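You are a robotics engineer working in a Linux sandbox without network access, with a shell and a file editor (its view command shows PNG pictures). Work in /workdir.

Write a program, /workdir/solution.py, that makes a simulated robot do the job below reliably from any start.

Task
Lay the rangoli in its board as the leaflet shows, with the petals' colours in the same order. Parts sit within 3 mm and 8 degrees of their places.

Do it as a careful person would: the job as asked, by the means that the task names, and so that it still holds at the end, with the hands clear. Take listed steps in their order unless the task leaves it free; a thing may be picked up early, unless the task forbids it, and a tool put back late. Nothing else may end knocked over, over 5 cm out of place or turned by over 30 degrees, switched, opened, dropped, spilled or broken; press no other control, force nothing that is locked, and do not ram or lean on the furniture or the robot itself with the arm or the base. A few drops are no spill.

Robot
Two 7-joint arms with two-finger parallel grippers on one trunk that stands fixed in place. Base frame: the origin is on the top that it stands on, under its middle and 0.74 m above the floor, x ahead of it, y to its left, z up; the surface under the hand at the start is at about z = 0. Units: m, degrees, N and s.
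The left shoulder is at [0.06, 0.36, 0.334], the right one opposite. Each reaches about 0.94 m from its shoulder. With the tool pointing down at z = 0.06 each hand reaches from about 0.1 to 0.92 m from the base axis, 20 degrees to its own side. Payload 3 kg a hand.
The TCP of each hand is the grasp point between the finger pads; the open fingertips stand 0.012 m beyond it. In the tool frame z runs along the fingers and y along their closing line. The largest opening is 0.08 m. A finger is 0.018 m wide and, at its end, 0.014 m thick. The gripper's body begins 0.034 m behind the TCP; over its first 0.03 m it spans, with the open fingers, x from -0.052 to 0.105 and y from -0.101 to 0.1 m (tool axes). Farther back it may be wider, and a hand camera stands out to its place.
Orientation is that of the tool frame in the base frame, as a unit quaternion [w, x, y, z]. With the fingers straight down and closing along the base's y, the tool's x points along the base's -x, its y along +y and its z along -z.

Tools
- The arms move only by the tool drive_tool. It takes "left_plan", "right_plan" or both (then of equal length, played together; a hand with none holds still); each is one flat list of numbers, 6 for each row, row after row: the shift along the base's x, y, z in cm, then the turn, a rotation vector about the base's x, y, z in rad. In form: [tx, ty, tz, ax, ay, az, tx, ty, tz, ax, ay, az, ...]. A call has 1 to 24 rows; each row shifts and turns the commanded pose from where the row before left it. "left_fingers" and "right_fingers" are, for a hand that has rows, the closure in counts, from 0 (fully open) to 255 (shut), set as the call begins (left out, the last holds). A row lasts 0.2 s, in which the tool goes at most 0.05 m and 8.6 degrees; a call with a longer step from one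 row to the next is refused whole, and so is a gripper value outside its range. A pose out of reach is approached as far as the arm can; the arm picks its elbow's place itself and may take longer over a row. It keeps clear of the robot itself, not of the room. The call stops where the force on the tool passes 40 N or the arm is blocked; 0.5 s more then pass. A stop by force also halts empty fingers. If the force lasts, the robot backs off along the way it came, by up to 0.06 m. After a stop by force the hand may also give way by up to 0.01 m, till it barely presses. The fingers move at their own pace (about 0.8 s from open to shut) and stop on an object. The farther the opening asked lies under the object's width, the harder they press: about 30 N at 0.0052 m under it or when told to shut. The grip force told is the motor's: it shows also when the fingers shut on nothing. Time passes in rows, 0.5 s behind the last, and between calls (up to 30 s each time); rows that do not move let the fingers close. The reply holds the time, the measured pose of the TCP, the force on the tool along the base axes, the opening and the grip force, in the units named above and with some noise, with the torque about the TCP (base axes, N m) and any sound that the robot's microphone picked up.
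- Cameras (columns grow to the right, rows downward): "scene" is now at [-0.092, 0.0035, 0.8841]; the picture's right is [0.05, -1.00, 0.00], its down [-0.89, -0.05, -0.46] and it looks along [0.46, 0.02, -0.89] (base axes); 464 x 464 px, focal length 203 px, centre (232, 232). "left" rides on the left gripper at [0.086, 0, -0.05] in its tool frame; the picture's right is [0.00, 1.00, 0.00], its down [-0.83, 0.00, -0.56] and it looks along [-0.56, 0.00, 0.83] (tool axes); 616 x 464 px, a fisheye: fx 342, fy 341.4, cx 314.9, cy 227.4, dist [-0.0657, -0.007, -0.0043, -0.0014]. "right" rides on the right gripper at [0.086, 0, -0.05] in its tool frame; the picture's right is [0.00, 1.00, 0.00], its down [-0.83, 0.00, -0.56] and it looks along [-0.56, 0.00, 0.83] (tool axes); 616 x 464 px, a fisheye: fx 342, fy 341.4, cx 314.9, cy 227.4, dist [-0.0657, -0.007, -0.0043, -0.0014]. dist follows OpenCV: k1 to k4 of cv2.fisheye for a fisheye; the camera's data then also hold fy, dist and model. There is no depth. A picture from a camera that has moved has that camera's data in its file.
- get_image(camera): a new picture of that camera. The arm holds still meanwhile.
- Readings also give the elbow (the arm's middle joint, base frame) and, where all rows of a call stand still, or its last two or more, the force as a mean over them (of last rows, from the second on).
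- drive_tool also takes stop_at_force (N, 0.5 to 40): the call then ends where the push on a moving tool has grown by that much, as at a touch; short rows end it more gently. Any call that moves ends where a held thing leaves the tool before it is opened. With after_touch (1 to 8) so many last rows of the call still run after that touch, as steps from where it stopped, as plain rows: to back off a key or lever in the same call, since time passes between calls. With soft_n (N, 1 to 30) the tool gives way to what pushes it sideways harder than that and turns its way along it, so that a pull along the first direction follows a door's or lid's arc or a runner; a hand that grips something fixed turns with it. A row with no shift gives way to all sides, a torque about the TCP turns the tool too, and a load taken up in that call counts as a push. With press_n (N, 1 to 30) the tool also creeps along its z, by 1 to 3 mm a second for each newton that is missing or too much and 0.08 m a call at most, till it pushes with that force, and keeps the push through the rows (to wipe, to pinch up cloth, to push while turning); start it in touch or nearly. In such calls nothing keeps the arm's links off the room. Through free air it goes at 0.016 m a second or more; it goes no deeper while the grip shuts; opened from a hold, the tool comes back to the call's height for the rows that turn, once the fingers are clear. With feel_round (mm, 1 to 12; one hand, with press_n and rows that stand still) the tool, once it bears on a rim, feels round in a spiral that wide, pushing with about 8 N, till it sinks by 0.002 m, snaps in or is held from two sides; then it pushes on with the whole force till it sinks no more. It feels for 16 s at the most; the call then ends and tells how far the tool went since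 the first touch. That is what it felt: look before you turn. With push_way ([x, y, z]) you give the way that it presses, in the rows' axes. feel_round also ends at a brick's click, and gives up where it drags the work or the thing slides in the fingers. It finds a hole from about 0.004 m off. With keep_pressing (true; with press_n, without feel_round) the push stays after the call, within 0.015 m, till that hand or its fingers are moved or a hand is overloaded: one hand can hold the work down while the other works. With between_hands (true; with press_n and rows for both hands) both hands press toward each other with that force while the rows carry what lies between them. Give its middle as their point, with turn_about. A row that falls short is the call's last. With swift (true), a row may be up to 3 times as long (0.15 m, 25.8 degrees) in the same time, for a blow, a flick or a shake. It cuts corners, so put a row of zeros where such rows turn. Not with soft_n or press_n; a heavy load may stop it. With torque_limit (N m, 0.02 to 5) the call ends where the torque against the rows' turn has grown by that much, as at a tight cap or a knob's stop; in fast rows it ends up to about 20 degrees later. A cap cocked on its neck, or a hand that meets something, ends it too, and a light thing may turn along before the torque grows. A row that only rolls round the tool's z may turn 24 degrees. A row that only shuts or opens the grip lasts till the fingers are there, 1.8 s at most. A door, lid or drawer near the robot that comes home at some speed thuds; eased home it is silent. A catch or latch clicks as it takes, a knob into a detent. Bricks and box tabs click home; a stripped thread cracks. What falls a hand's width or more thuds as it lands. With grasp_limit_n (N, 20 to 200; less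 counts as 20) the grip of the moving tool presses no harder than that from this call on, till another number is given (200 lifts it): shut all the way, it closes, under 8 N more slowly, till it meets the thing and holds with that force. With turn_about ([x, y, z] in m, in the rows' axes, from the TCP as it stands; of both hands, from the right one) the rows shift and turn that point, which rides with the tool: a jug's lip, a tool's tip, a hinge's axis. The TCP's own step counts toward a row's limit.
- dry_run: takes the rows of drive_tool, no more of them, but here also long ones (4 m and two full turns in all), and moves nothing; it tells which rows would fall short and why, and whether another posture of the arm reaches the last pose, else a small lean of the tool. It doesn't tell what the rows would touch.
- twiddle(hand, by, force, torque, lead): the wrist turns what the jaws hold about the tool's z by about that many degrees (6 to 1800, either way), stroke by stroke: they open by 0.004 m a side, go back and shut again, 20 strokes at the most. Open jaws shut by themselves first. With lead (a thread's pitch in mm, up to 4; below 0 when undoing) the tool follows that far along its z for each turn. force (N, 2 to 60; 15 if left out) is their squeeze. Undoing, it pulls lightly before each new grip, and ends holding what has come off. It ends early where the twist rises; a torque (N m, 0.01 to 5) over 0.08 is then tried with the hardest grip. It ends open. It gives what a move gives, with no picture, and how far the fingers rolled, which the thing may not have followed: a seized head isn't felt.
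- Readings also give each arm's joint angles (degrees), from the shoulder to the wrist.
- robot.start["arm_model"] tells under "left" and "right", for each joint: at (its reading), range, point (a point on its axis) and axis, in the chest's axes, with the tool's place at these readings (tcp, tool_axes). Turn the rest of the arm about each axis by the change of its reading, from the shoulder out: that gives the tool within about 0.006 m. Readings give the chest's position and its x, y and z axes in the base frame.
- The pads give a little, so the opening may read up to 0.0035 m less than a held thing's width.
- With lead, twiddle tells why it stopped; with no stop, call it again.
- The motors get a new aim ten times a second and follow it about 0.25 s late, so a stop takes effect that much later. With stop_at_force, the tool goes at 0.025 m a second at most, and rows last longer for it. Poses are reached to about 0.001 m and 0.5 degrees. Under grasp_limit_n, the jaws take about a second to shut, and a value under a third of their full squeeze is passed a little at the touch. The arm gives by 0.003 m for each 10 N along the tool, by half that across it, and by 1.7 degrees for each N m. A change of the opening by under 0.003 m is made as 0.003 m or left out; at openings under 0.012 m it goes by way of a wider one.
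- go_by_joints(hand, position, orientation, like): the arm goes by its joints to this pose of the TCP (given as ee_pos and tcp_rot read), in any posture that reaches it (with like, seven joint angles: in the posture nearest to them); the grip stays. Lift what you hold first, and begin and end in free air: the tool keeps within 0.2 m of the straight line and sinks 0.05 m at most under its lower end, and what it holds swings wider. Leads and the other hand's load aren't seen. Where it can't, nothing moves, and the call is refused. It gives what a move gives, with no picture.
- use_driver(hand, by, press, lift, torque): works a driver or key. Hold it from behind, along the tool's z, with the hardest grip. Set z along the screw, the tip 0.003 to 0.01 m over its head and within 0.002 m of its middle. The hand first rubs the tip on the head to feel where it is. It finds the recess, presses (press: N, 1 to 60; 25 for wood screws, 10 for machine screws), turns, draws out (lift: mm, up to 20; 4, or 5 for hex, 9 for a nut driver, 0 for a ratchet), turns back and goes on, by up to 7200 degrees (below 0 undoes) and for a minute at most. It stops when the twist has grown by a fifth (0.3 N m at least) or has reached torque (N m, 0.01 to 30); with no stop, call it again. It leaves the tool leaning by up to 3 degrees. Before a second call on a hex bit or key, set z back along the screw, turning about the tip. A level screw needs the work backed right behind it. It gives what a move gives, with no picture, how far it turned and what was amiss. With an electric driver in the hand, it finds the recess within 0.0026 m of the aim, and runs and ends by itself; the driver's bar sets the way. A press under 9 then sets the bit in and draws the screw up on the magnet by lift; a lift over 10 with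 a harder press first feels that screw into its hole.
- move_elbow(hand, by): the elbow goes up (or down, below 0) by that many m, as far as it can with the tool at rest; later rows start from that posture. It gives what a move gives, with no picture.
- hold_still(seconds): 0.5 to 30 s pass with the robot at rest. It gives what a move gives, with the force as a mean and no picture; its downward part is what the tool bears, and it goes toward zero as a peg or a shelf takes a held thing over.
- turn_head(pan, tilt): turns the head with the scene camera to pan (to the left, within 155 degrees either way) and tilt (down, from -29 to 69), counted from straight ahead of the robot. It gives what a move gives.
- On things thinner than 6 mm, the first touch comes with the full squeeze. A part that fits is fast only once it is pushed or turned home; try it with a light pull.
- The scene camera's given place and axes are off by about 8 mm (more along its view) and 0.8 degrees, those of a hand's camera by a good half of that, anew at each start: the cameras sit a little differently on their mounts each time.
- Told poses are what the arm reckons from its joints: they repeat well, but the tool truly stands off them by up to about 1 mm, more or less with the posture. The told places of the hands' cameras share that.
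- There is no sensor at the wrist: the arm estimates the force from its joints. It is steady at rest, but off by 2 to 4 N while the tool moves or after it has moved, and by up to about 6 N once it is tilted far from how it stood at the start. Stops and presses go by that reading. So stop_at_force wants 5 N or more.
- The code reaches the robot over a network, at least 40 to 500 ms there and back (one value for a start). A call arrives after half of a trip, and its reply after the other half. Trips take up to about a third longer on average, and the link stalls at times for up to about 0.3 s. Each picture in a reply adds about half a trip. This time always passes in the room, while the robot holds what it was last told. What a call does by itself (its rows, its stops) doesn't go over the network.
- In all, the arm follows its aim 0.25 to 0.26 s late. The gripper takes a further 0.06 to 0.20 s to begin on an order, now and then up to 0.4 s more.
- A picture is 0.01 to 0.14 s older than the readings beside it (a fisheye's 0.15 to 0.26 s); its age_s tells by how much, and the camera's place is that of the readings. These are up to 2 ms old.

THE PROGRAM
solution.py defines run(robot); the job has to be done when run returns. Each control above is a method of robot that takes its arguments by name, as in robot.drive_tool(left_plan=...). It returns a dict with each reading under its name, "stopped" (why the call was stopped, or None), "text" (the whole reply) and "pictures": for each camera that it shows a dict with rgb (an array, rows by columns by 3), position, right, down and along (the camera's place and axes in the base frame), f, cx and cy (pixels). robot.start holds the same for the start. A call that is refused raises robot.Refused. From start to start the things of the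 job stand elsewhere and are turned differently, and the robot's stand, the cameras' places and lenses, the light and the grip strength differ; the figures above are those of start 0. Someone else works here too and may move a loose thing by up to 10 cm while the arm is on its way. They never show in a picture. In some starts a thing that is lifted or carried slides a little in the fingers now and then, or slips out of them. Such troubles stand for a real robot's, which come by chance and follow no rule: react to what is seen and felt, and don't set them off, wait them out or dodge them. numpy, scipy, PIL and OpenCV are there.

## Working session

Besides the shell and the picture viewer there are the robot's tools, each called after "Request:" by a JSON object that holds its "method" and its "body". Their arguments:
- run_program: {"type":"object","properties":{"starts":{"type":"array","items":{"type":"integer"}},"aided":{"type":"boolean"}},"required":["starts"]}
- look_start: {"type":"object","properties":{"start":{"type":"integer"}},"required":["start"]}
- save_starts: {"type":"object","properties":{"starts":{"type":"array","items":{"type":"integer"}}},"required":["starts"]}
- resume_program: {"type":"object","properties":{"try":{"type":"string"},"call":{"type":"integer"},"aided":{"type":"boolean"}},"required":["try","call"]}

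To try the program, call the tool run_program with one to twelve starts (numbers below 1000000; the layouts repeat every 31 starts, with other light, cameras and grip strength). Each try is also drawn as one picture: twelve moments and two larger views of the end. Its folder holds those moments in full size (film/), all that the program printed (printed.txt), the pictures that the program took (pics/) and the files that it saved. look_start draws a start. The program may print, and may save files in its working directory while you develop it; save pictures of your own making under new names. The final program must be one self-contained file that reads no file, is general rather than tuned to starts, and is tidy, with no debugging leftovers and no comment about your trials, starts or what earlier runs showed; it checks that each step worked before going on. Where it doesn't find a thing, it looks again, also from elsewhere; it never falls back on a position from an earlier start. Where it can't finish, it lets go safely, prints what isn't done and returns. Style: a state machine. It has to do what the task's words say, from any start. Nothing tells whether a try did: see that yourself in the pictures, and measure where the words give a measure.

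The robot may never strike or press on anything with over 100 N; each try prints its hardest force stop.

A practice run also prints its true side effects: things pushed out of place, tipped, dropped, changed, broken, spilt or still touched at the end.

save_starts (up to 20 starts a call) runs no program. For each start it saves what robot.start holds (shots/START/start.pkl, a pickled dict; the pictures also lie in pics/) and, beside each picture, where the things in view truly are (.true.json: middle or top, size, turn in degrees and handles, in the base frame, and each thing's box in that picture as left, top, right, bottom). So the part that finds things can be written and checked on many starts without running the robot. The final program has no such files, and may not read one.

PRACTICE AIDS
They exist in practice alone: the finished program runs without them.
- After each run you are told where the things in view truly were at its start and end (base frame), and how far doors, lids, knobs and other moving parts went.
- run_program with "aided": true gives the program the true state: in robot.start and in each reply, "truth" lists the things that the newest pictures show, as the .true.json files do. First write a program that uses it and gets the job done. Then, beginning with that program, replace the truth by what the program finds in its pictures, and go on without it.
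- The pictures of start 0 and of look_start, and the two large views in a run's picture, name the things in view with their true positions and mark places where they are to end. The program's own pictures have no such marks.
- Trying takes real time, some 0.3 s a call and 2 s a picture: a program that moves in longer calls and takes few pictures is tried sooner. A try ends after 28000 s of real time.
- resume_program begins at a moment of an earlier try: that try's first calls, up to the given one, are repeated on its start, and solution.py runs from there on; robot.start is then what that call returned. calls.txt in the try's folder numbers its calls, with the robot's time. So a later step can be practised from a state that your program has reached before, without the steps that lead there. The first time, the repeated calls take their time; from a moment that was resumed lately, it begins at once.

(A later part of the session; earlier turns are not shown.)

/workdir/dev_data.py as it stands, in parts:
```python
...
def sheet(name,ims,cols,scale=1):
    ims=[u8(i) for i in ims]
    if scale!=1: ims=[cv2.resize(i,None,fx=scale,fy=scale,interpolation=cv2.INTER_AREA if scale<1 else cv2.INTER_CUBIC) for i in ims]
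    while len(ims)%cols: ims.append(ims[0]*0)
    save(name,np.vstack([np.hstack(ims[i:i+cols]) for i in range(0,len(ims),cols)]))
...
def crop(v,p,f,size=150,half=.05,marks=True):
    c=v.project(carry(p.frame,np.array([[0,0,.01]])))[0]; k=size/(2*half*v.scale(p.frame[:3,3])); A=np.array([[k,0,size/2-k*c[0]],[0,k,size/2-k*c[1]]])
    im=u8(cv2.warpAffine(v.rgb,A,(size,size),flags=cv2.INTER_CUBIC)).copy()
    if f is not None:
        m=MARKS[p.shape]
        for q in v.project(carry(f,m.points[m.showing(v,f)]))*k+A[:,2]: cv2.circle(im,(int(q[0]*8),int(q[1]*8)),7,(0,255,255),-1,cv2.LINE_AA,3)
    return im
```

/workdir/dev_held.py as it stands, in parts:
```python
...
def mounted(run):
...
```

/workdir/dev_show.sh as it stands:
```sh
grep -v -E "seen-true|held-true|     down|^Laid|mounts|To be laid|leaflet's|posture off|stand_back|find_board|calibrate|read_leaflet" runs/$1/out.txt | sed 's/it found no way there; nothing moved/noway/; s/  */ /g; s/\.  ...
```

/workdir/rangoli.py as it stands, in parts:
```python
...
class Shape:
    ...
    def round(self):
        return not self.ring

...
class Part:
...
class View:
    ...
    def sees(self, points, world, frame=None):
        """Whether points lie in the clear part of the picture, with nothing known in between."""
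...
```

```bash
cd /workdir; for s in 3 7; do echo == $s; sh dev_show.sh 023_start$s 210; done
```

```text
== 3
[25] 38s survey
 mug [0.676 0.383 0.081] bare 235 parts 14
[48] 90s red lamp dish [ 0.472 -0.387] right -> red lamp dish in the middle tilt 0 [ -2 12 -2 153 1 15 -50.]
[64] 121s white tea light [ 0.498 -0.514] right -> white tea light in the middle tilt 0 [-18 17 -2 144 1 20 -49.]
[79] 149s green small petal [ 0.434 -0.551] right -> green small petal at 0 degrees tilt 0 [-26 13 -1 151 1 16 24.]
[93] 171s yellow small petal [ 0.406 -0.457] right -> yellow small petal at 60 degrees tilt 0 [-15 7 -0 163 0 11 -96.]
[107] 194s green small petal [ 0.318 -0.593] right -> green small petal at 120 degrees tilt 0 [-40 5 -2 165 1 10 -32.]
DROP green small petal r=0.079
[117] 210s dropped
The green small petal has slipped out of the fingers
[118] 211s search
 TRUE [('small green petal', [0.432, -0.168, 0.032], 114)] FIT []
[126] 231s examine
The green small petal has tumbled
 TRUE [('small green petal', [0.432, -0.168, 0.032], 114)] FIT [('green small petal', [0.433, -0.169, 0.033], 112)]
[132] 250s yellow small petal [ 0.219 -0.358] left -> yellow small petal at 180 degrees tilt 15 [ 55 67 35 60 -22 71 -124.]
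The yellow small petal is not where it was
[138] 267s yellow small petal [ 0.323 -0.419] right -> yellow small petal at 180 degrees tilt 0 [ 19 18 -41 150 -144 -20 -43.]
[191] 334s green small petal [ 0.244 -0.488] right -> [ 0.5 -0.508] tilt 0 [ -55 12 29 156 156 -15 -178.]
 REFUSED go_by_joints right [ 0.501 -0.501 0.1 ] [ -18 12 -0 145 0 24 -103.] noway
 REFUSED go_by_joints right [ 0.436 -0.557 0.083] [ -41 13 20 151 73 4 -134.] noway
The green small petal has been set aside for a better grip
[209] 360s green small petal [ 0.5 -0.509] right -> green small petal at 120 degrees tilt 0 [-18 17 -0 144 0 19 77.]
 SLID [-0.2 -1.1 -0.2] [-6.5 0.7 -0.1]
[225] 399s yellow small petal [ 0.183 -0.277] left -> [ 0.14 -0.148] tilt 0 [ 73 39 5 103 -5 38 -67.]
The yellow small petal has been set aside for a better grip
[242] 432s yellow small petal [ 0.137 -0.157] left -> yellow small petal at -60 degrees tilt 0 [ 82 23 -1 133 1 24 -56.]
 STOPPED drive_tool stopped in row 3 (left hand): the held thing left the tool; the commanded p
[249] 442s dropped
The yellow small petal has slipped out of the fingers
[251] 443s search
 TRUE [('small yellow petal', [0.19, -0.145, 0.013], 90), ('small green petal', [0.432, -0.168, 0.032], 114)] FIT []
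[263] 468s examine
The yellow small petal has tumbled
 TRUE [('small yellow petal', [0.19, -0.145, 0.013], 90), ('small green petal', [0.432, -0.168, 0.032], 114)] FIT [('yellow small petal', [0.19, -0.145, 0.012], 86)]
[269] 493s green small petal [ 0.433 -0.171] left -> green small petal at -120 degrees tilt 1 [ 56 37 -1 103 1 40 -110.]
The green small petal is not where it was
[275] 508s search
 TRUE [('small yellow petal', [0.19, -0.145, 0.013], 90), ('small green petal', [0.432, -0.168, 0.032], 114)] FIT [('yellow small petal', [0.19, -0.145, 0.012], 86)]
[283] 530s examine
The green small petal has tumbled
 TRUE [('small yellow petal', [0.19, -0.145, 0.013], 90), ('small green petal', [0.432, -0.168, 0.032], 114)] FIT [('yellow small petal', [0.19, -0.145, 0.012], 86), ('green small petal', [0.432, -0.167, 0.035]
[289] 553s yellow small petal [ 0.192 -0.136] left -> [0.4 0.072] tilt 0 [ 74 24 2 132 -2 24 -112.] RIGHTING w23 z14 tilt2 0 lean 86>86
 width 0.0196
The yellow small petal has been set aside for a better grip
[301] 578s search
 TRUE [('small yellow petal', [0.408, 0.064, 0.011], 90), ('small green petal', [0.432, -0.168, 0.032], 114)] FIT [('green small petal', [0.432, -0.167, 0.035], 120)]
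[309] 601s examine
The yellow small petal has tumbled
 TRUE [('small yellow petal', [0.408, 0.064, 0.011], 90), ('small green petal', [0.432, -0.168, 0.032], 114)] FIT [('green small petal', [0.432, -0.167, 0.035], 120), ('yellow small petal', [0.408, 0.064, 0.011
[315] 624s yellow small petal [0.404 0.073] left -> [0.4 0.072] tilt 30 [ 46 26 -3 124 -11 58 -13.] RIGHTING w42 z15 tilt2 28 lean 86>28
 width 0.0366
 STOPPED go_by_joints stopped (left hand): the held thing left the tool; the commanded pose is no
[322] 638s dropped
The yellow small petal has slipped out of the fingers
[324] 639s search
 TRUE [('small yellow petal', [0.408, 0.14, 0.011], 90), ('small green petal', [0.432, -0.168, 0.032], 114)] FIT [('green small petal', [0.432, -0.167, 0.035], 120)]
[332] 659s examine
The yellow small petal has tumbled
 TRUE [('small yellow petal', [0.408, 0.14, 0.011], 90), ('small green petal', [0.432, -0.168, 0.032], 114)] FIT [('green small petal', [0.432, -0.167, 0.035], 120), ('yellow small petal', [0.409, 0.141, 0.011]
[338] 684s yellow small petal [0.413 0.15 ] right -> [0.32 0.172] tilt 28 [ 43 34 12 129 0 -10 -15.] RIGHTING w42 z17 tilt2 45 lean 91>18
 width 0.0408
The yellow small petal has been set aside for a better grip
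[356] 717s search
 TRUE [('small green petal', [0.432, -0.168, 0.032], 114)] FIT [('green small petal', [0.432, -0.167, 0.035], 120)]
[361] 725s yellow small petal [0.323 0.178] left -> yellow small petal at -60 degrees tilt 15 [ 40 4 -5 161 0 30 -1.]
DROP yellow small petal r=0.229
[374] 743s dropped
The yellow small petal has slipped out of the fingers
[375] 743s search
 TRUE [('small yellow petal', [0.297, 0.007, 0.01], 180), ('small green petal', [0.432, -0.168, 0.032], 114)] FIT [('green small petal', [0.432, -0.167, 0.035], 120)]
[383] 761s examine
The yellow small petal has tumbled
 TRUE [('small yellow petal', [0.297, 0.007, 0.01], 180), ('small green petal', [0.432, -0.168, 0.032], 114)] FIT [('green small petal', [0.432, -0.167, 0.035], 120), ('yellow small petal', [0.298, 0.007, 0.011
[389] 781s blue large petal [0.29 0.062] right -> [0.38 0.072] tilt 0 [ 61 18 1 142 -1 20 -140.]
The blue large petal has to be taken in another way
[394] 799s blue large petal [0.29 0.062] right -> [0.38 0.072] tilt 15 [ 90 20 -25 150 -1 -1 35.]
The blue large petal has been set aside for a better grip
[407] 827s survey
 mug [0.676 0.386 0.081] bare 407 parts 12
[435] 885s examine
The green small petal has tumbled
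 TRUE [('small yellow petal', [0.297, 0.007, 0.01], 180), ('small green petal', [0.432, -0.168, 0.032], 114)] FIT [('green small petal', [0.432, -0.168, 0.034], 117)]
[441] 904s survey
 mug [0.676 0.386 0.081] bare 407 parts 12
[473] 972s search
 TRUE [('small yellow petal', [0.297, 0.007, 0.01], 180), ('small green petal', [0.432, -0.168, 0.032], 114)] FIT []
[481] 990s examine
The green small petal has tumbled
 TRUE [('small yellow petal', [0.297, 0.007, 0.01], 180), ('small green petal', [0.432, -0.168, 0.032], 114)] FIT [('green small petal', [0.433, -0.168, 0.033], 111)]
[487] 1007s survey
 mug [0.676 0.386 0.081] bare 411 parts 12
[523] 1080s examine
The green small petal has tumbled
 TRUE [('small yellow petal', [0.297, 0.007, 0.01], 180), ('small green petal', [0.432, -0.168, 0.032], 114)] FIT [('green small petal', [0.432, -0.169, 0.034], 111)]
[529] 1099s survey
 mug [0.673 0.383 0.081] bare 412 parts 12
[565] 1176s examine
The green small petal has tumbled
 TRUE [('small yellow petal', [0.297, 0.007, 0.01], 180), ('small green petal', [0.432, -0.168, 0.032], 114)] FIT [('green small petal', [0.433, -0.168, 0.034], 111)]
[571] 1196s survey
GIVING UP a part is missing or out of reach
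 mug [0.673 0.383 0.081] bare 413 parts 13
[571] 1196s finish
Not laid: green small petal at -120 degrees, yellow small petal at -60 degrees, orange large petal at 30 degrees, blue large petal at 90 degrees, pink large petal at 150 degrees, orange large petal at -150 degr
clock 1191.7 calls 574 setbacks 22 1201s
== 7
[25] 37s survey
 mug [0.675 0.39 0.081] bare 275 parts 14
[48] 86s red lamp dish [ 0.286 -0.479] right -> red lamp dish in the middle tilt 0 [ -1 15 -35 152 -150 -18 -49.]
 REFUSED go_by_joints right [ 0.402 -0.16 0.1 ] [ 29 4 2 157 -0 19 -55.] noway
 REFUSED go_by_joints right [ 0.461 -0.311 0.089] [ 15 10 -18 155 -74 1 -53.] noway
[69] 121s white tea light [ 0.411 -0.379] right -> white tea light in the middle tilt 0 [ -4 5 1 164 -0 11 -50.]
DROP white tea light r=0.057
[79] 136s dropped
The white tea light has slipped out of the fingers
[80] 137s search
[88] 156s white tea light [ 0.419 -0.152] right -> white tea light in the middle tilt 3 [ 40 6 -9 153 -4 22 68.]
The white tea light has caught on something
[109] 191s green small petal [ 0.465 -0.443] right -> green small petal at 0 degrees tilt 0 [-12 12 0 152 -0 15 -42.]
 STOPPED drive_tool stopped in row 11 (right hand): the force on the tool changed by as much as
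The green small petal has caught on something
[129] 224s green small petal [ 0.636 -0.43 ] right -> green small petal at 120 degrees tilt 0 [ -7 29 -0 121 0 30 -38.]
[145] 248s green small petal [ 0.399 -0.449] right -> green small petal at -120 degrees tilt 0 [-13 6 -1 164 0 10 -48.]
[159] 268s yellow small petal [ 0.276 -0.588] right -> yellow small petal at 60 degrees tilt 15 [-16 3 -29 163 -17 27 -22.]
[173] 294s yellow small petal [ 0.232 -0.369] left -> yellow small petal at 180 degrees tilt 0 [ 44 72 56 69 -59 67 -58.]
 STOPPED drive_tool stopped in row 11 (left hand): the force on the tool changed by as much as 
[202] 339s yellow small petal [ 0.148 -0.513] right -> [ 0.582 -0.488] tilt 15 [ -74 14 -9 161 -147 -20 4.]
 REFUSED go_by_joints right [ 0.589 -0.488 0.1 ] [-38 22 22 137 1 10 -34.] noway
 REFUSED go_by_joints right [ 0.465 -0.607 0.079] [-49 19 8 146 -53 -1 -21.] noway
The yellow small petal has been set aside for a better grip
[223] 370s yellow small petal [ 0.582 -0.489] right -> yellow small petal at -60 degrees tilt 0 [-12 25 -1 128 1 26 -15.]
[241] 390s pink large petal [0.293 0.166] right -> pink large petal at 150 degrees tilt 0 [ 65 30 0 120 -0 30 -116.]
DROP pink large petal r=0.033
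[251] 403s dropped
The pink large petal has slipped out of the fingers
[252] 404s search
 TRUE [('large pink petal', [0.41, -0.131, 0.047], 50)] FIT []
[260] 424s examine
The pink large petal has tumbled
 TRUE [('large pink petal', [0.41, -0.131, 0.047], 50)] FIT [('pink large petal', [0.409, -0.13, 0.047], 47)]
[266] 448s pink large petal [ 0.406 -0.137] left -> [ 0.182 -0.108] tilt 0 [ 55 28 -0 116 0 36 -60.] RIGHTING w67 z53 tilt2 30 lean 47>17
 width 0.0662
The pink large petal has been set aside for a better grip
[282] 481s search
[284] 485s orange large petal [0.405 0.067] left -> orange large petal at -150 degrees tilt 0 [ 41 16 -1 145 1 19 60.]
DROP orange large petal r=0.236
[296] 502s dropped
The orange large petal has slipped out of the fingers
[297] 503s search
 TRUE [('large orange petal', [0.136, -0.008, 0.01], 180)] FIT []
[305] 521s examine
The orange large petal has tumbled
 TRUE [('large orange petal', [0.136, -0.008, 0.01], 180)] FIT [('orange large petal', [0.136, -0.008, 0.011], 179)]
[311] 539s orange large petal [ 0.136 -0.008] right -> [0.202 0.092] tilt 55 [ 75 30 -0 121 3 84 2.] RIGHTING w67 z27 tilt2 28 lean 179>97
 width 0.0657
The orange large petal has been set aside for a better grip
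[326] 570s search
 TRUE [('large orange petal', [0.202, 0.082, 0.017], 90)] FIT []
[334] 586s examine
The orange large petal has tumbled
 TRUE [('large orange petal', [0.202, 0.082, 0.017], 90)] FIT [('orange large petal', [0.202, 0.083, 0.018], 88)]
[340] 609s orange large petal [0.205 0.092] left -> [0.342 0.072] tilt 45 [ 74 16 0 146 -27 61 -12.] RIGHTING w66 z18 tilt2 15 lean 88>28
 width 0.0661
The orange large petal has been set aside for a better grip
[355] 642s search
[361] 652s pink large petal [ 0.181 -0.103] left -> pink large petal at 150 degrees tilt 0 [ 74 18 0 141 -0 21 -90.]
 STOPPED drive_tool stopped in row 11 (left hand): the force on the tool changed by as much as 
The pink large petal has caught on something
[381] 689s orange large petal [0.343 0.072] left -> orange large petal at -150 degrees tilt 0 [ 46 11 -1 155 1 14 -97.]
[395] 711s orange large petal [0.404 0.163] left -> orange large petal at 30 degrees tilt 0 [ 31 11 -1 155 1 14 29.]
[409] 733s blue large petal [0.069 0.116] right -> blue large petal at -90 degrees tilt 15 [ 50 23 33 138 4 27 66.]
DROP blue large petal r=0.115
[423] 750s dropped
The blue large petal has slipped out of the fingers
[424] 751s search
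[428] 769s blue large petal [0.224 0.334] right -> [0.422 0.112] tilt 0 [ 61 53 18 81 -19 50 41.]
The blue large petal has to be taken in another way
[434] 784s blue large petal [0.224 0.333] right -> blue large petal at 90 degrees tilt 15 [ 55 63 32 64 -22 72 40.]
[450] 823s survey
 mug [0.674 0.385 0.081] bare 502 parts 14
[475] 888s survey
 mug [0.67 0.386 0.081] bare 504 parts 14
[509] 973s survey
 mug [0.67 0.386 0.081] bare 507 parts 14
[543] 1052s survey
 mug [0.67 0.386 0.081] bare 507 parts 14
[582] 1138s survey
GIVING UP a part is missing or out of reach
 mug [0.67 0.386 0.081] bare 507 parts 14
[582] 1138s finish
Not laid: blue large petal at -90 degrees, pink large petal at -30 degrees
clock 1103.1 calls 585 setbacks 15 1148s
```

```bash
cd /workdir; ls runs/023_start0; ls runs/023_start0/film; ls runs/023_start0/pics | tail -20; cat dev_held.py dev_data.py dev_tum.py dev_t.py
```

```text
calls.txt
film
film.png
log.pkl
out.txt
pics
printed.txt
solution.py
00_0s.png
01_29s.png
02_66s.png
03_110s.png
04_156s.png
05_225s.png
06_354s.png
07_492s.png
08_686s.png
09_834s.png
10_991s.png
11_1142s.png
492_left.json
492_left.png
495_right.json
495_right.png
497_right.json
497_right.png
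499_right.json
499_right.png
501_right.json
501_right.png
505_right.json
505_right.png
507_right.json
507_right.png
510_right.json
510_right.png
513_right.json
513_right.png
515_right.json
515_right.png
from dev_data import *
import os
def tool_of(r,c):
    w,x,y,z=r[c+'_tcp_rot']; return join(np.array(r[c+'_ee_pos']),Rotation.from_quat([x,y,z,w]).as_matrix())
def mounted(run):
    V=shots(run); s=int(run.split('start')[1]); w=world_from(truth(s%31 if not os.path.exists(f'shots/{s}') else s)); f=f'runs/{run}/mount3.pkl'
    if not os.path.exists(f):
        M={}
        for h in HANDS:
            seen=[(v,b) for v in V if v.hand==h and v.tag in('calibrate','board') and (b:=locate_board(v,w.board,.05)) is not None]
            M[h]=calibrate(seen,w.board)[0],colour_gains(seen)
        pickle.dump(M,open(f,'wb'))
    M=pickle.load(open(f,'rb'))
    for v in V:
        if v.hand: v.correct(*M[v.hand])
    return w,V
def records(run):
    """(approach view, grasp view, first align view, part seen at the approach, true part at grasp, true part at align)"""
    w,V=mounted(run); out=[]
    for k,v in enumerate(V):
        if v.tag=='align' and V[k-1].tag=='grasp':
            a,g=V[k-2],V[k-1]
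            near=lambda x:min(parts_from(x.truth),key=lambda q:np.linalg.norm((q.frame-x.tool)[:3,3]))
            p=min(parts_from(a.truth),key=lambda p:apart(p.frame,g.tool))
            if p.frame[2,3]>.005: continue
            fit=fit_standing(a,w,p.shape,p.colour,p.frame,.004,12)
            if fit: out.append((a,g,v,fit,near(g),near(v),p))
    return w,out
def six(T):
    return np.r_[T[:3,3]*1000,Rotation.from_matrix(T[:3,:3]).as_euler('ZYX',degrees=True)]
import pickle,glob,sys
from dev_plan import *
from dev_common import save
def shots(run):
    L=pickle.load(open(f'/workdir/runs/{run}/log.pkl','rb')); last=L[0][2]; out=[]
    for i,(n,kw,r) in enumerate(L):
        if n=='get_image':
            c=kw['camera']; p=r['pictures'][c]
            if c in HANDS:
                w,x,y,z=last[c+'_tcp_rot']; T=join(np.array(last[c+'_ee_pos']),Rotation.from_quat([x,y,z,w]).as_matrix())
                v=View(p,c,T,last[c+'_width'])
            else: v=View(p)
            v.tag=r.get('tag'); t=r.get('truth'); v.truth=(t['things'] if isinstance(t,dict) else t) or []; v.i=i; v.run=run; v.width=last.get(c+'_width'); out.append(v)
        if isinstance(r,dict) and 'left_ee_pos' in r: last=r
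    return out
def runs(*pats): return [p.split('/')[-2] for q in pats for p in sorted(glob.glob(f'/workdir/runs/{q}/log.pkl'))]
def u8(a): return np.clip(a,0,255).astype(np.uint8)
def sheet(name,ims,cols,scale=1):
    ims=[u8(i) for i in ims]
    if scale!=1: ims=[cv2.resize(i,None,fx=scale,fy=scale,interpolation=cv2.INTER_AREA if scale<1 else cv2.INTER_CUBIC) for i in ims]
    while len(ims)%cols: ims.append(ims[0]*0)
    save(name,np.vstack([np.hstack(ims[i:i+cols]) for i in range(0,len(ims),cols)]))
def draw(im,v,P,col=(0,255,0),r=1):
    for p in v.project(np.asarray(P)).reshape(-1,2):
        if abs(p).max()<3000: cv2.circle(im,(int(round(p[0]*8)),int(round(p[1]*8))),int(r*8),col,-1,cv2.LINE_AA,3)
def calibrated(r):
    """views of a run with mount errors from all board-like views, true board yaw convention"""
    import os
    V=shots(r); s=int(r.split('start')[1]); w=world_from(truth(s)); f=f'/workdir/runs/{r}/mount.pkl'
    if not os.path.exists(f):
        M={}
        for h in HANDS:
            seen=[]
            for v in V:
                if v.hand==h and v.tag in('board','hover','final') and len(seen)<9 and np.linalg.norm(v.place[:2]-w.board[:2,3])<.25:
                    b=spot_rims(v,w.board); b=b if b is None else measure_board(v,b)
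                    if b is not None: seen.append((v,b@pose(yaw=-60*round((yaw_of(b)-yaw_of(w.board))/60))))
            M[h]=calibrate(seen,w.board)[0],colour_gains(seen[:3])
        pickle.dump(M,open(f,'wb'))
    M=pickle.load(open(f,'rb'))
    for v in V:
        if v.hand: v.correct(*M[v.hand])
    return w,V
def around(f,span=.009,turn=180,shape=None):
    c=spread_of((span,span,0,0 if shape.round else turn),(.003,.003,1,10))
    return f@pose(*c.T)
def crop(v,p,f,size=150,half=.05,marks=True):
    c=v.project(carry(p.frame,np.array([[0,0,.01]])))[0]; k=size/(2*half*v.scale(p.frame[:3,3])); A=np.array([[k,0,size/2-k*c[0]],[0,k,size/2-k*c[1]]])
    im=u8(cv2.warpAffine(v.rgb,A,(size,size),flags=cv2.INTER_CUBIC)).copy()
    if f is not None:
        m=MARKS[p.shape]
        for q in v.project(carry(f,m.points[m.showing(v,f)]))*k+A[:,2]: cv2.circle(im,(int(q[0]*8),int(q[1]*8)),7,(0,255,255),-1,cv2.LINE_AA,3)
    return im
"""dataset of dropped parts: /tmp/tum_RUN.pkl holds (views, truth of the dropped part, all truths, board)"""
from dev_held import *
import re
SH={s.name:s for s in LAYING_ORDER}
def collect(run):
    w,V=mounted(run); out=[]; lines=[l for l in open(f'runs/{run}/out.txt') if l.startswith('DROP')]
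    ns=[int(l.split()[1]) for l in lines]+[10**6]
    for l,n,m in zip(lines,ns,ns[1:]):
        vs=[v for v in V if n<=v.i<m and v.tag=='dropview']
        if len(vs)<3: continue
        c=np.array(eval(re.search(r'\((\[.*?\])',l)[1])); words=l.split(); colour,sn=words[2],' '.join(words[3:5])
        T=vs[-1].truth; t=min(T,key=lambda t:np.linalg.norm(t['centre']-c))
        for v in vs: v.raw=None; v.paints={}; v.rgb=v.rgb.astype(np.float16); v.truth=None
        out.append((vs,sn,colour,t,T))
    pickle.dump((w.board,w.leaflet,out),open(f'/tmp/tum_{run}.pkl','wb'))
def tumbles(*pats):
    for run in runs(*pats):
        f=f'/tmp/tum_{run}.pkl'
        if not os.path.exists(f): collect(run)
        b,lf,out=pickle.load(open(f,'rb'))
        for vs,sn,colour,t,T in out:
            for v in vs: v.rgb=v.rgb.astype(np.float32)
            w=World(); w.board,w.leaflet,w.unknown_below=b,lf,0
            w.parts=parts_from([x for x in T if x is not t and x.get('tilt',0)<3])
            yield vs,SH[sn],colour,t,w
if __name__=='__main__':
    ims=[]
    for k,(vs,sh,colour,t,w) in enumerate(tumbles('018*')):
        if k%5==0 and len(ims)<36:
            for v in vs[1:4]: ims.append(crop(v,Part(sh,colour,pose(*t['centre'])@pose(z=-.01)),None,150,.05))
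            print(k,len(vs),t['name'],t['tilt'],end='; ')
    sheet('t.png',ims,9)
from dev_tum import *
import time
for k,(vs,sh,colour,t,w) in enumerate(tumbles('022*')):
    t0=time.time(); C=np.array(t['centre'])
    # other tumbled parts of the experiment are unknown: rank by distance
    P=odd_places(vs,w,sh,colour); d=np.linalg.norm(P-C,axis=1); t1=time.time()
    if not len(P) or d.min()>.03: print(k,t['name'],t['tilt'],'NO PLACE',d); continue
    p=fit_tumbled(vs[1:],w,sh,colour,P[d.argmin()]); t2=time.time()
    if not p: print(k,t['name'],t['tilt'],'NO FIT'); continue
    f=p.frame; e=(carry(f,np.array([[0,0,.0167 if sh is LIGHT else .01]]))[0]-C)*1000
    w.parts.append(p); J={h:PARKED.copy() for h in HANDS}; Pl=Planner(w,lambda h:J[h],lambda h,T:column_gap(T,hand_balls(.04))>.006)
    spots=grid(np.arange(.1,.66,.02),np.arange(-.7,.7,.02)); spots=spots[np.linalg.norm(spots-w.board[:2,3],axis=1)<.38]
    E=Pl.righting(p,spots); t3=time.time()
    tl=lambda T:round(np.degrees(np.arcsin(-T[2,0]))*-1)
    print(k,colour[0]+sh.name[0],'B' if C[2]>.024 else 'T',t['tilt'],round(lean_of(f)),'rank',d.argmin(),'of',len(P),'%.0f'%(d.min()*1000),'err',round(np.abs(e).max()),'%.1f %.1f %.1fs'%(t1-t0,t2-t1,t3-t2),
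      E and f"w{E.pick.grip.width*1000:.0f}/{E.pick.opening*1000:.0f} z{E.pick.tool[2,3]*1000:.0f} tilt {tl(E.pick.tool)}>{tl(E.goal@E.pick.grip.on_part)} lean {lean_of(E.goal):.0f} cost {E.cost:.1f}")
```

```bash
cd /workdir; cat src/g_parts.py src/b_robot.py
```

```text
# ---------------------------------------------------------------- finding the parts

class Marks:
    """Level contours of a part that show in a picture.

    Each is given with the range of slopes in which it shows: how far the camera stands out beyond it, over its height.
    It is either the edge of the part's colour or a white line on it.
    """

    def __init__(self, *contours, width=0.0009):
        self.width = width
        self.points = np.vstack([points for points, _, _ in contours])
        self.along = np.vstack([np.roll(points, -1, 0) - np.roll(points, 1, 0) for points, _, _ in contours])
        self.along /= np.linalg.norm(self.along, axis=1, keepdims=True)
        self.outward = np.cross(self.along, [0, 0, 1])
        self.slopes = np.array([slopes for points, slopes, _ in contours for _ in points])
        self.line = np.array([kind == "line" for points, _, kind in contours for _ in points])

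    def showing(self, view, frames):
        to_camera = carry(np.linalg.inv(frames), view.place[None]) - self.points
        slope = (to_camera * self.outward).sum(-1) / np.maximum(to_camera[..., 2], 0.003)
        behind_rim = (np.abs(frames[..., 2, 3:] - RIM_TOP) < 0.014) & (self.points[:, 2] < 0.006)
        return (slope > self.slopes[:, 0]) & (slope < self.slopes[:, 1]) & ~behind_rim


NEAR_SIDE, FAR_SIDE, FAR_IF_STEEP, ALL_ROUND = (0.02, np.inf), (-np.inf, 0.02), (-0.6, 0.02), (-np.inf, np.inf)
MARKS = {
    LARGE: Marks((teardrop(0.02885, 0.0197, 0.0201, 36, 1.0, -0.0007), ALL_ROUND, "line"),
                 (teardrop(0.0336, 0.0244, 0.0042, 36, 0.88), NEAR_SIDE, "edge"),
                 (teardrop(0.0336, 0.0242, 0.0182, 36, 0.88), FAR_IF_STEEP, "edge")),
    SMALL: Marks((teardrop(0.0162, 0.0106, 0.0202, 32, 1.05, -0.0008), ALL_ROUND, "line"),
                 (teardrop(0.0207, 0.0151, 0.0041, 32, 0.89), NEAR_SIDE, "edge"),
                 (teardrop(0.0206, 0.0146, 0.019, 32, 0.89), FAR_IF_STEEP, "edge")),
    DISH: Marks((circle(0.0259, 0.0018, 48), NEAR_SIDE, "edge"), (circle(0.026, 0.0198, 48), FAR_SIDE, "edge"),
                (circle(0.0197, 0.0198, 20)[::-1], ALL_ROUND, "edge")),
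    LIGHT: Marks((circle(0.0186, 0.0019, 32), NEAR_SIDE, "edge"), (circle(0.0184, 0.0172, 48), ALL_ROUND, "edge"))}
CLOSE_MARKS = {         # from close by, both edges of a petal's white line show in its colour, whatever lies behind it
    LARGE: Marks((teardrop(0.0269, 0.0178, 0.0204, 36, 0.96, -0.0014), ALL_ROUND, "edge"),
                 (teardrop(0.0298, 0.02085, 0.02, 36, 0.93, -0.0007)[::-1], (-np.inf, 0.5), "edge"),
                 (teardrop(0.033, 0.02515, 0.0036, 36, 0.93, 0.0001), NEAR_SIDE, "edge"), width=0),
    SMALL: Marks((teardrop(0.0144, 0.00895, 0.0205, 32, 1.09, -0.0013), ALL_ROUND, "edge"),
                 (teardrop(0.0173, 0.0119, 0.0203, 32, 0.97, -0.00065)[::-1], (-np.inf, 0.5), "edge"),
                 (teardrop(0.02055, 0.0156, 0.00405, 32, 0.92, 0.0001), NEAR_SIDE, "edge"), width=0)}
FLAME = np.array([0, 0, 0.0238])
SPOT_WEIGHT = {LIGHT: 30, DISH: 6}                          # for how many marks the flame or a dot counts
LYING = np.array([0.005, 0.005, 0.0001, 10, 0.1, 0.1])      # what a part's pose may be off by, for adjust()
PERCHED = np.array([0.005, 0.005, 0.002, 10, 4, 4])
HELD = np.array([0.004, 0.004, 0.0015, 8, 3, 3])


def likeliest(view, shape, colour, frames):
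    """The few of many poses at which a part covers its colour best and its marks stand out."""
    marks = MARKS[shape]
    inner, outer = (view.project(carry(frames, marks.points + np.where(marks.line, *by)[:, None] * marks.outward))
                    for by in ((0, -0.002), (-0.003, 0.0025)))
    own, white = ([read_pixels(view.paint(name), pixels) for pixels in (inner, outer)] for name in (colour, "white"))
    shown = read_pixels(view.clear, inner) * read_pixels(view.clear, outer)
    edges = marks.showing(view, frames) & ~marks.line
    level = np.percentile(own[0], 95) + 1e-6
    covered = np.minimum(np.where(marks.line, own[1], own[0]) / level, 0.4)
    contrast = edges * (own[0] - own[1]) / level + marks.line * (white[0] - white[1]) / np.percentile(white[0], 95)
    frames = frames[np.argsort(-(shown * (contrast + 1.5 * covered)).sum(1))]
    for _ in range(3):
        if len(frames):
            yield frames[0]
            frames = frames[np.linalg.norm(carry(frames, marks.points) - carry(frames[0], marks.points), axis=-1).max(1) > 0.006]


def trace(view, marks, colour, frame, reach):
    """Looks for a part's marks across their expected places.

    Returns the marks in view, the pixels where they were found, the directions looked in, and their strengths.
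    """
    points = carry(frame, marks.points)
    pixels = view.project(points)
    across = (view.project(carry(frame, marks.points + 1e-4 * marks.along)) - pixels) @ [[0, 1], [-1, 0]]
    across /= np.linalg.norm(across, axis=1, keepdims=True)
    scale = view.scale(frame[:3, 3])
    width = max(marks.width * scale, 1.2)
    steps = np.linspace(-1, 1, 21) * max(reach * scale, 1.5)

    def profile(image, shift):
        return read_pixels(image, pixels[:, None] + (steps + shift)[:, None] * across[:, None])

    own, white = view.paint(colour), view.paint("white")
    response = np.where(marks.line[:, None],
                        profile(white, 0) - (profile(white, 1.7 * width) + profile(white, -1.7 * width)) / 2,
                        profile(own, -width) - profile(own, width))
    weights = np.clip(response - 0.7 * response.max(1, keepdims=True), 1e-9, None)
    found = pixels + (weights @ steps / weights.sum(1))[:, None] * across
    shown = marks.showing(view, frame) & profile(view.clear, 0)[:, 5:-5].all(1)
    return shown, found, across, response.max(1)


def sight_flame(view, frame):
    """The pixel in the middle of the tea light's flame."""
    axis, scale = view.project(carry(frame, FLAME + grid([0], [0], np.linspace(-0.0033, 0.0077, 6)))), view.scale(frame[:3, 3])
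    pixels = axis.mean(0) + spread_of((0.014, 0.014), (0.0005, 0.0005)) * scale
    pixels = pixels[np.linalg.norm(pixels[:, None] - axis, axis=-1).min(1) < 0.0065 * scale]
    yellow = purity(read_pixels(view.rgb, pixels), "yellow")
    weights = np.clip(yellow / max(np.percentile(yellow, 92), 0.05) - 0.3, 1e-9, 0.3)
    return weights @ pixels / weights.sum()


def sight_spots(view, shape, frame):
    """The yellow spots of a round part that show, which are its flame or its dots, and their pixels."""
    if shape is LIGHT:
        return FLAME[None], sight_flame(view, frame)[None]
    turned = carry(pose(yaw=np.arange(-15, 15, 1.5)), DISH_DOTS)
    return sight_dots(view, "yellow", turned[view.sample(view.paint("yellow"), carry(frame, turned)).sum(1).argmax()], frame)


def refine(view, shape, colour, start, spread):
    """A part's pose near a good guess, and the share of its marks that were found where they belong."""
    close_by = view.scale(start[:3, 3]) > 1700 and not shape.round
    marks, frame = (CLOSE_MARKS if close_by else MARKS)[shape], start
    level = np.percentile(view.sample(view.paint(colour), carry(frame, face_of(shape))), 70)
    for reach in (0.003, 0.002, 0.0012):
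        shown, found, across, strength = trace(view, marks, colour, frame, reach)
        used = shown & (strength > 0.1 * level)
        if used.sum() < 12:
            return frame, 0.0
        points, found, across = marks.points[used], found[used], across[used]
        if shape.round:
            spots, pixels = (np.repeat(rows, SPOT_WEIGHT[shape], 0) for rows in sight_spots(view, shape, frame))
            points, found = np.vstack([points, spots]), np.vstack([found, pixels])
            across = np.vstack([across, np.resize(np.eye(2), pixels.shape)])

        def misfit(trial):
            return ((view.project(carry(trial, points)) - found) * across).sum(-1)

        frame = adjust(start, misfit, spread)
    close = np.abs(misfit(frame)[:used.sum()]) < max(0.0006 * view.scale(frame[:3, 3]), 0.7)
    return frame, close.sum() / max(shown.sum(), 0.7 * marks.showing(view, frame).sum())


def face_of(shape):
    """Points on a part's top that are of its own colour."""
    radius = (0.43 if shape is DISH else 0.27) * shape.width
    return circle(radius, shape.height - 0.001, 14) * [shape.length / shape.width, 1, 1]


def shows_colour(view, shape, colour, frame):
    """Whether the picture has a part's colour at this pose; of the tea light, also its flame."""
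    points = face_of(shape)
    if shape is LIGHT:
        flame = purity(view.sample(view.rgb, carry(frame, grid([0], [0], [0.022, 0.025, 0.028]))), "yellow")
        return flame.max() > 0.1 and np.median(saturation(view.sample(view.rgb, carry(frame, points)))) < 0.25
    rgb = view.sample(view.rgb, carry(frame, np.vstack([points, points - [0, 0, 0.009]])))
    purities = {name: np.percentile(purity(rgb, name), 70) for name in HUES}
    return max(purities, key=purities.get) == colour and purities[colour] > (0.36 if colour == "red" else 0.15)


def fit_part(view, shape, colour, frames, spread):
    """The part near one of these poses, or None.

    In the fingers, where its kind is known, gloss may pale its top and the tea light's rim is faint.
    """
    held = spread is HELD
    best, best_share = None, 0.35 if held and shape is LIGHT else 0.5
    for start in likeliest(view, shape, colour, frames):
        frame, share = refine(view, shape, colour, start, spread)
        if share > best_share and ((held and shape is not LIGHT) or shows_colour(view, shape, colour, frame)):
            best, best_share = Part(shape, colour, frame, np.linalg.norm(frame[:3, 3] - view.place), share), share
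        if best_share > 0.75:
            break
    return best


def well_seen(view, world, points):
    offsets = view.place - points
    distance = np.linalg.norm(offsets, axis=-1)
    return (distance < 0.48) & (offsets[..., 2] > np.minimum(0.5, 2.2 * distance) * distance) & view.sees(points, world)


def overlooks(view, world, points, frame):
    """Whether parts at these points show whole and plainly when the view's camera is at a pose."""
    offsets = frame[:3, 3] - points
    distance = np.linalg.norm(offsets, axis=-1)
    inner = cv2.erode(view.clear, np.ones((41, 41), np.uint8), borderValue=0)
    return ((distance < 0.44) & (offsets[:, 2] > 0.6 * distance)
            & (view.sample(inner, points, frame) > 0) & view.sees(points, world, frame))


def plan_beneath(view, height, step):
    """A level raster of points round the camera."""
    steps = np.arange(-0.48, 0.48, step)
    return (grid(steps, steps, [height]) + [*view.place[:2], 0]).reshape(len(steps), len(steps), 3)


def blobs(view, world, shape, colour):
    """Places where a patch of about a part's size and colour shows, with the strongest first."""
    cells = plan_beneath(view, 0.011, 0.004)
    cells[np.linalg.norm(cells[..., :2] - world.board[:2, 3], axis=-1) < BOARD_RADIUS, 2] += BOARD_TOP
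    pixels = view.project(cells)
    own = cv2.morphologyEx(read_pixels(view.paint(colour), pixels), cv2.MORPH_CLOSE, np.ones((5, 5)))
    core, around = (cv2.GaussianBlur(own, (0, 0), share * shape.width / 0.004) for share in (0.4, 0.9))
    strength = (core - around) / (cv2.GaussianBlur(read_pixels(view.rgb, pixels).max(-1), (0, 0), 2) + 40)
    peaks = (strength > 0.04) & (strength == cv2.dilate(strength, np.ones((7, 7))))
    if shape is LIGHT:
        peaks &= cv2.dilate(purity(read_pixels(view.rgb, pixels), "yellow"), np.ones((9, 9))) > 0.1
    places = cells[peaks][np.argsort(-strength[peaks])]
    return places[well_seen(view, world, places) & (np.linalg.norm(places - world.board[:3, 3], axis=1) < 0.75)]


def fit_standing(view, world, shape, colour, near, span, turn):
    """A part that stands on the table or on the board near a pose, or None."""
    foot = world.foot_height(near[:3, 3], shape)
    changes = spread_of((span, span, 0, 0 if shape.round else turn), (0.0035, 0.0035, 1, 12))
    return fit_part(view, shape, colour, levelled(near, foot) @ pose(*changes.T), PERCHED if foot else LYING)


def fit_held(view, part, expected):
    """The pose at which a held part shows, or None. It may have slid in the fingers from the expected one.

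    If it has not, the expected pose has a say in how far off it is, of which a picture tells least.
    """
    slides = view.tool @ pose(*spread_of((0.009, 0.003, 0.009, 12, 32), (0.003, 0.003, 0.003, 6, 8)).T)
    near, far = (fit_part(view, part.shape, part.colour, frames, HELD)
                 for frames in (expected[None], slides @ np.linalg.inv(view.tool) @ expected))
    held = far if far and (not near or far.sureness > near.sureness + 0.15) else near
    if not held:
        return None
    seen, meant = (carry(frame, grid([0], [0], [0.01]))[0] for frame in (held.frame, expected))
    sight = (seen - view.place) / np.linalg.norm(seen - view.place)
    if abs(np.cross(sight, view.tool[:3, 1]) @ (meant - seen)) < 0.0015:
        held.frame[:3, 3] += sight * (sight @ (meant - seen)) * (0.7 if part.shape is LIGHT else 0.3)
    return held.frame


def hidden_by(view, points, parts):
    """Whether parts stand between points and the camera."""
    towards = (view.place - points) / (view.place[2] - points[:, 2:])
    rays = points + np.linspace(0.001, 0.04, 9)[:, None, None] * towards
    return to_posts(rays, [post for part in parts for post in part.posts()]).min(0) < 0


def recognise(view, world):
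    """Brings the known parts up to date with a picture. Returns those that it shows."""
    seen = []
    for part in list(world.parts):
        face = carry(part.frame, face_of(part.shape)) + [0, 0, 0.003]
        others = [other for other in world.parts if other is not part]
        covered = part.shape is DISH and any(apart(other.frame, part.frame) < 0.01 for other in others)
        if covered or part.tumbled or (well_seen(view, world, face) & ~hidden_by(view, face, others)).mean() < 0.7:
            continue
        fresh = fit_standing(view, world, part.shape, part.colour, part.frame, 0.007, 24)
        if fresh:
            seen.append(part)
            moved = apart(fresh.frame, part.frame) > (0.002 + 0.012 * fresh.seen_from if part.seen_from else 0.008)
            if moved or fresh.seen_from < 1.1 * part.seen_from:
                part.frame, part.seen_from = fresh.frame, fresh.seen_from
        elif not shows_colour(view, part.shape, part.colour, part.frame):
            world.parts.remove(part)
    return seen


def discover(view, world, kinds, seen):
    """Adds further parts of some kinds that a picture shows to the world, and to those that were seen in it."""
    for shape, colour in kinds:
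        for place in blobs(view, world, shape, colour):
            known = [part for part in world.parts if part in seen or part.seen_from < 0.8 * np.linalg.norm(place - view.place)]
            if hidden_by(view, place[None], [part for part in known if shape is not LIGHT or part.shape is not DISH])[0]:
                continue
            middle = view.ground(view.project(place), world.foot_height(place, shape) + 0.011)[0]
            fresh = fit_standing(view, world, shape, colour, pose(*middle), 0.0175, 174)
            if fresh:
                same = [part for part in world.parts if part.shape is shape and apart(part.frame, fresh.frame) < 0.8 * shape.width]
                if not any(part in seen for part in same):
                    world.parts = [part for part in world.parts if part not in same] + [fresh]
                    seen.append(fresh)


def spot_mug(view, world):
    """The middle of the mug's dark rim, or None."""
    cells = plan_beneath(view, MUG_HEIGHT, 0.0025)
    brightness = view.sample(view.paint("white"), cells)
    around = cv2.morphologyEx(brightness, cv2.MORPH_CLOSE, np.ones((5, 5)))
    lines = np.minimum(5 * (around - brightness) / (around + 20), 1) * view.sample(view.clear, cells)
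    radii = np.linalg.norm(spread_of((0.05, 0.05), (0.0025, 0.0025)), axis=1).reshape(41, 41)
    rim, inside = np.exp(-((radii - MUG_RADIUS) / 0.0015) ** 2), radii < MUG_RADIUS - 0.008
    scores = cv2.filter2D(lines, -1, rim / rim.sum() - 2 * inside / inside.sum())
    places = cells[scores > 0.43][np.argsort(-scores[scores > 0.43])]
    places = places[view.sees(places, world) & (np.linalg.norm(places - world.board[:3, 3], axis=1) > 2 * BOARD_RADIUS)]
    return places[0] if len(places) else None


def looks_bare(view, world, spots):
    """Whether the table shows nothing but its even top round these spots."""
    brightness = view.sample(view.paint("white"), spots[:, None] + spread_of((0.04, 0.04, 0), (0.01, 0.01, 1)))
    low, high = np.percentile(brightness, (3, 97), axis=1)
    return well_seen(view, world, spots) & (low > 0.7 * high)
# ---------------------------------------------------------------- the robot's build

HANDS = ("left", "right")
OTHER = {"left": "right", "right": "left"}
MIRROR = {"left": -1, "right": 1}
SHOULDER = {"left": np.array([0.06, 0.36, 0.334]), "right": np.array([0.06, -0.36, 0.334])}
UPPER_ARM, ELBOW_OFFSET, FOREARM, WRIST_OFFSET, TOOL_LENGTH = 0.316, 0.0825, 0.384, 0.088, 0.207
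JOINT_LOW = np.array([-135, -92, -120, 25, -157, -24, -202.0])
JOINT_HIGH = np.array([135, 92, 120, 167.5, 157, 172, 112.0])
FULL_OPENING, FINGERTIP, FINGER_HALF_WIDTH, PALM_DEPTH = 0.08, 0.0124, 0.009, 0.031
DOWNWARD = np.diag([-1.0, 1.0, -1.0, 1.0])          # tool axes with the camera on the -x side
CAMERA_ON_TOOL = np.array([0.086, 0.0, -0.05])
SIGHT_LINE = spin(1, -25.0)[:, 2]                   # through the middle of what the fingers leave of its picture
KEEP_OUT = (0.065, 0.353, 0.092)                    # x, y and radius round a column that the controller forbids


def beads(link, first, last, radius, count):
    return [(link, *centre, radius) for centre in np.linspace(first, last, count)]


# The body as balls: link number, centre in that link's axes, radius.
LINK_BALLS = np.array(
    beads(0, (0, 0, -0.19), (0, 0, -0.07), 0.058, 4) + beads(0, (0, -0.03, 0), (0, -0.072, 0), 0.058, 2)
    + beads(1, (0, 0.03, 0), (0, 0.072, 0), 0.058, 2) + beads(1, (0, 0, 0.08), (0, 0, 0.2), 0.058, 4)
    + beads(2, (-0.0825, 0, -0.08), (0, 0.03, 0), 0.056, 3) + [(2, 0, 0.058, 0, 0.053)]
    + beads(3, (0, -0.02, 0), (0, -0.058, 0), 0.053, 2) + beads(3, (-0.06, -0.01, 0.05), (-0.0825, 0, 0.11), 0.056, 2)
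    + beads(4, (0, 0, -0.23), (0, 0.02, -0.19), 0.055, 2) + beads(4, (0, 0.065, -0.15), (0, 0.085, -0.06), 0.035, 3)
    + beads(4, (0, 0.03, 0), (0, 0.08, 0), 0.05, 2)
    + [(5, 0, -0.005, 0, 0.048)] + beads(5, (-0.088, 0, -0.04), (-0.088, 0, 0.04), 0.047, 3))
PALM_BALLS = np.array(
    [(6, 0, 0, -0.135, 0.046), (6, 0.06, 0, -0.084, 0.012), (6, 0.093, 0, -0.067, 0.024)]
    + beads(6, (0, -0.07, -0.125), (0, 0.07, -0.125), 0.028, 2)
    + beads(6, (0, -0.078, -0.082), (0, 0.078, -0.082), 0.029, 5)
    + beads(6, (0, -0.083, -0.054), (0, 0.083, -0.054), 0.022, 9)
    + beads(6, (-0.036, 0, -0.058), (-0.036, 0, -0.075), 0.02, 2))
BODY_BALLS = np.vstack([LINK_BALLS, PALM_BALLS])
BALL_LINK, BALL_RADIUS = BODY_BALLS[:, 0].astype(int), BODY_BALLS[:, 4]
FOLDING_PAIRS = np.nonzero(BALL_LINK[None] - np.maximum(BALL_LINK, 1)[:, None] >= 3)
FINGER_BALLS = np.array([(x, y, z, 0.004) for x in (-0.006, 0.006) for y in (0.004, 0.011) for z in (0.0084, -0.001)]
                        + [(0, 0.012, -0.014, 0.01), (0, 0.015, -0.027, 0.012)])


def hand_balls(opening):
    """Palm, camera and fingers in the tool frame: rows of centre and radius."""
    finger = FINGER_BALLS + [0, opening / 2, 0, 0]
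    return np.vstack([PALM_BALLS[:, 1:], finger, finger * [1, -1, 1, 1]])


def link_frames(hand, joints):
    """Poses of the seven links; the last is the tool's."""
    joints = np.asarray(joints, float)
    axes = [spin(2, MIRROR[hand] * joints[..., 0])]
    for i in range(1, 7):
        axes.append(axes[-1] @ (spin(1, joints[..., i]) if i % 2 else spin(2, MIRROR[hand] * joints[..., i])))
    shoulder = np.broadcast_to(SHOULDER[hand], joints.shape[:-1] + (3,))
    elbow = shoulder + axes[2] @ [ELBOW_OFFSET, 0, UPPER_ARM]
    wrist = elbow + axes[3] @ [-ELBOW_OFFSET, 0, FOREARM]
    tool = wrist + axes[5] @ [-WRIST_OFFSET, 0, TOOL_LENGTH]
    return join(np.stack([shoulder, shoulder, elbow, elbow, wrist, wrist, tool], -2), np.stack(axes, -3))


def tool_pose(hand, joints):
    return link_frames(hand, joints)[..., 6, :, :]


def body_centres(hand, joints):
    frames = link_frames(hand, joints)[..., BALL_LINK, :3, :]
    local = BODY_BALLS[:, 1:4] * [1, MIRROR[hand], 1]
    return np.einsum("...nij,nj->...ni", frames[..., :3], local) + frames[..., 3]


def postures(hand, tool):
    """Joint angles that reach a tool pose: closed form, for a sweep of the last joint."""
    side, last = MIRROR[hand], np.arange(JOINT_LOW[6], JOINT_HIGH[6], 1.5)
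    x6, y6, z6 = np.moveaxis(tool[:3, :3] @ spin(2, -side * last), -1, 0)
    wrist = tool[:3, 3] - TOOL_LENGTH * z6 + WRIST_OFFSET * x6 - SHOULDER[hand]
    upper, fore = np.hypot(UPPER_ARM, ELBOW_OFFSET), np.hypot(FOREARM, ELBOW_OFFSET)
    found = []
    with np.errstate(invalid="ignore", divide="ignore"):
        q4 = (np.arccos(((wrist ** 2).sum(1) - upper ** 2 - fore ** 2) / (2 * upper * fore))
              + np.arctan2(ELBOW_OFFSET, UPPER_ARM) + np.arctan2(ELBOW_OFFSET, FOREARM))
        along = ELBOW_OFFSET * np.sin(q4) + FOREARM + UPPER_ARM * np.cos(q4)
        across = ELBOW_OFFSET * (np.cos(q4) - 1) - UPPER_ARM * np.sin(q4)
        a, b = (wrist * z6).sum(1), -(wrist * x6).sum(1)
        for branch in (-1, 1):
            q6 = np.arctan2(b, a) + branch * np.arccos(along / np.hypot(a, b))
            z4 = np.cos(q6)[:, None] * z6 - np.sin(q6)[:, None] * x6
            x4 = (wrist - along[:, None] * z4) / across[:, None]
            y4 = np.cross(z4, x4)
            q5 = np.arctan2(-(y6 * x4).sum(1), (y6 * y4).sum(1))
            z3 = np.cos(q4)[:, None] * z4 - np.sin(q4)[:, None] * x4
            x3 = np.cross(y4, z3)
            for flip in (1, -1):
                found.append(np.degrees(np.stack([
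                    side * np.arctan2(flip * z3[:, 1], flip * z3[:, 0]), flip * np.arccos(z3[:, 2]),
                    side * np.arctan2(flip * y4[:, 2], -flip * x3[:, 2]), q4, side * q5,
                    (q6 + np.pi / 2) % (2 * np.pi) - np.pi / 2, np.radians(last)], -1)))
        found = np.vstack(found)
        return found[((found >= JOINT_LOW) & (found <= JOINT_HIGH)).all(1)]


def awkwardness(joints):
    """0 for an upright elbow and a plain wrist; it grows with twist and near the joints' stops."""
    room = np.minimum(joints - JOINT_LOW, JOINT_HIGH - joints)
    return ((np.clip(1 - room / 14, 0, None) ** 2).sum(-1) * 1.5
            + np.abs(joints[..., 4]) / 60 + np.abs(joints[..., 2]) / 90)


def joint_distance(first, second):
    return np.linalg.norm((first - second) * [1.5, 1.5, 1, 1.2, 0.8, 0.8, 0.5], axis=-1) / 150


def column_gap(tool, balls):
    """How far a hand stays outside of what is forbidden round the arms' columns."""
    centres = carry(tool, balls[:, :3])
    x, y, radius = KEEP_OUT
    return (np.hypot(centres[..., 0] - x, np.abs(centres[..., 1]) - y) - radius - balls[:, 3]).min(-1)


def to_trunk(points):
    """Distance from the arms' feet and the head's pole."""
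    mirrored = np.concatenate([points[..., :1], np.abs(points[..., 1:2]), points[..., 2:]], -1)
    pole_x = -0.01 - 0.14 * np.clip(points[..., 2] - 0.1, 0, None)
    return np.min([to_posts(mirrored, [(0.06, 0.36, 0.072, 0.06), (0.06, 0.36, 0.06, 0.14), (0, 0, 0.05, 0.07)]),
                   to_box(mirrored, (-0.095, 0.265, 0), (0.06, 0.455, 0.03)),
                   to_box(mirrored, (-0.095, 0.295, 0), (0.05, 0.425, 0.11)),
                   to_box(points, (-0.06, -0.03, 0.07), (0.065, 0.03, 0.115)),
                   np.hypot(points[..., 0] - pole_x, points[..., 1]) - 0.03], 0)
```

```bash
cd /workdir; cat > /tmp/a.py <<'E'
from dev_held import *
ims=[]
for run in ('023_start0','023_start2','023_start3','023_start7'):
    w,V=mounted(run)
    b=[t for t in V[-1].truth if 'board' in t['name']]
    c=[v for v in V[-60:] if v.hand and v.sees(w.board[:3,3][None],w)[0]]
    c.sort(key=lambda v:np.linalg.norm(v.place-w.board[:3,3]-[0,0,.25]))
    for v in c[:2]:
        ims.append(crop(v,Part(DISH,'red',w.board),None,400,.19))
    print(run,w.board[:2,3],[v.i for v in c[:2]])
    for t in c[0].truth:
        if 'petal' in t['name'] and t['centre'][2]>.0245 or 'board' in t['name']: print('  ',t['name'],t['centre'],t.get('tilt'),t.get('turn'), round(np.linalg.norm(np.array(t['centre'][:2])-w.board[:2,3]),3))
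sheet('t.png',ims,4)
E
OMP_NUM_THREADS=1 PYTHONPATH=. python3 /tmp/a.py
```

```text
Traceback (most recent call last):
  File "/tmp/a.py", line 1, in <module>
    from dev_held import *
  File "/workdir/dev_held.py", line 1, in <module>
    from dev_data import *
  File "/workdir/dev_data.py", line 2, in <module>
    from dev_plan import *
  File "/workdir/dev_plan.py", line 2, in <module>
    from dev_common import truth,load
  File "/workdir/dev_common.py", line 1, in <module>
    import pickle, json, numpy as np, cv2
ModuleNotFoundError: No module named 'cv2'
```

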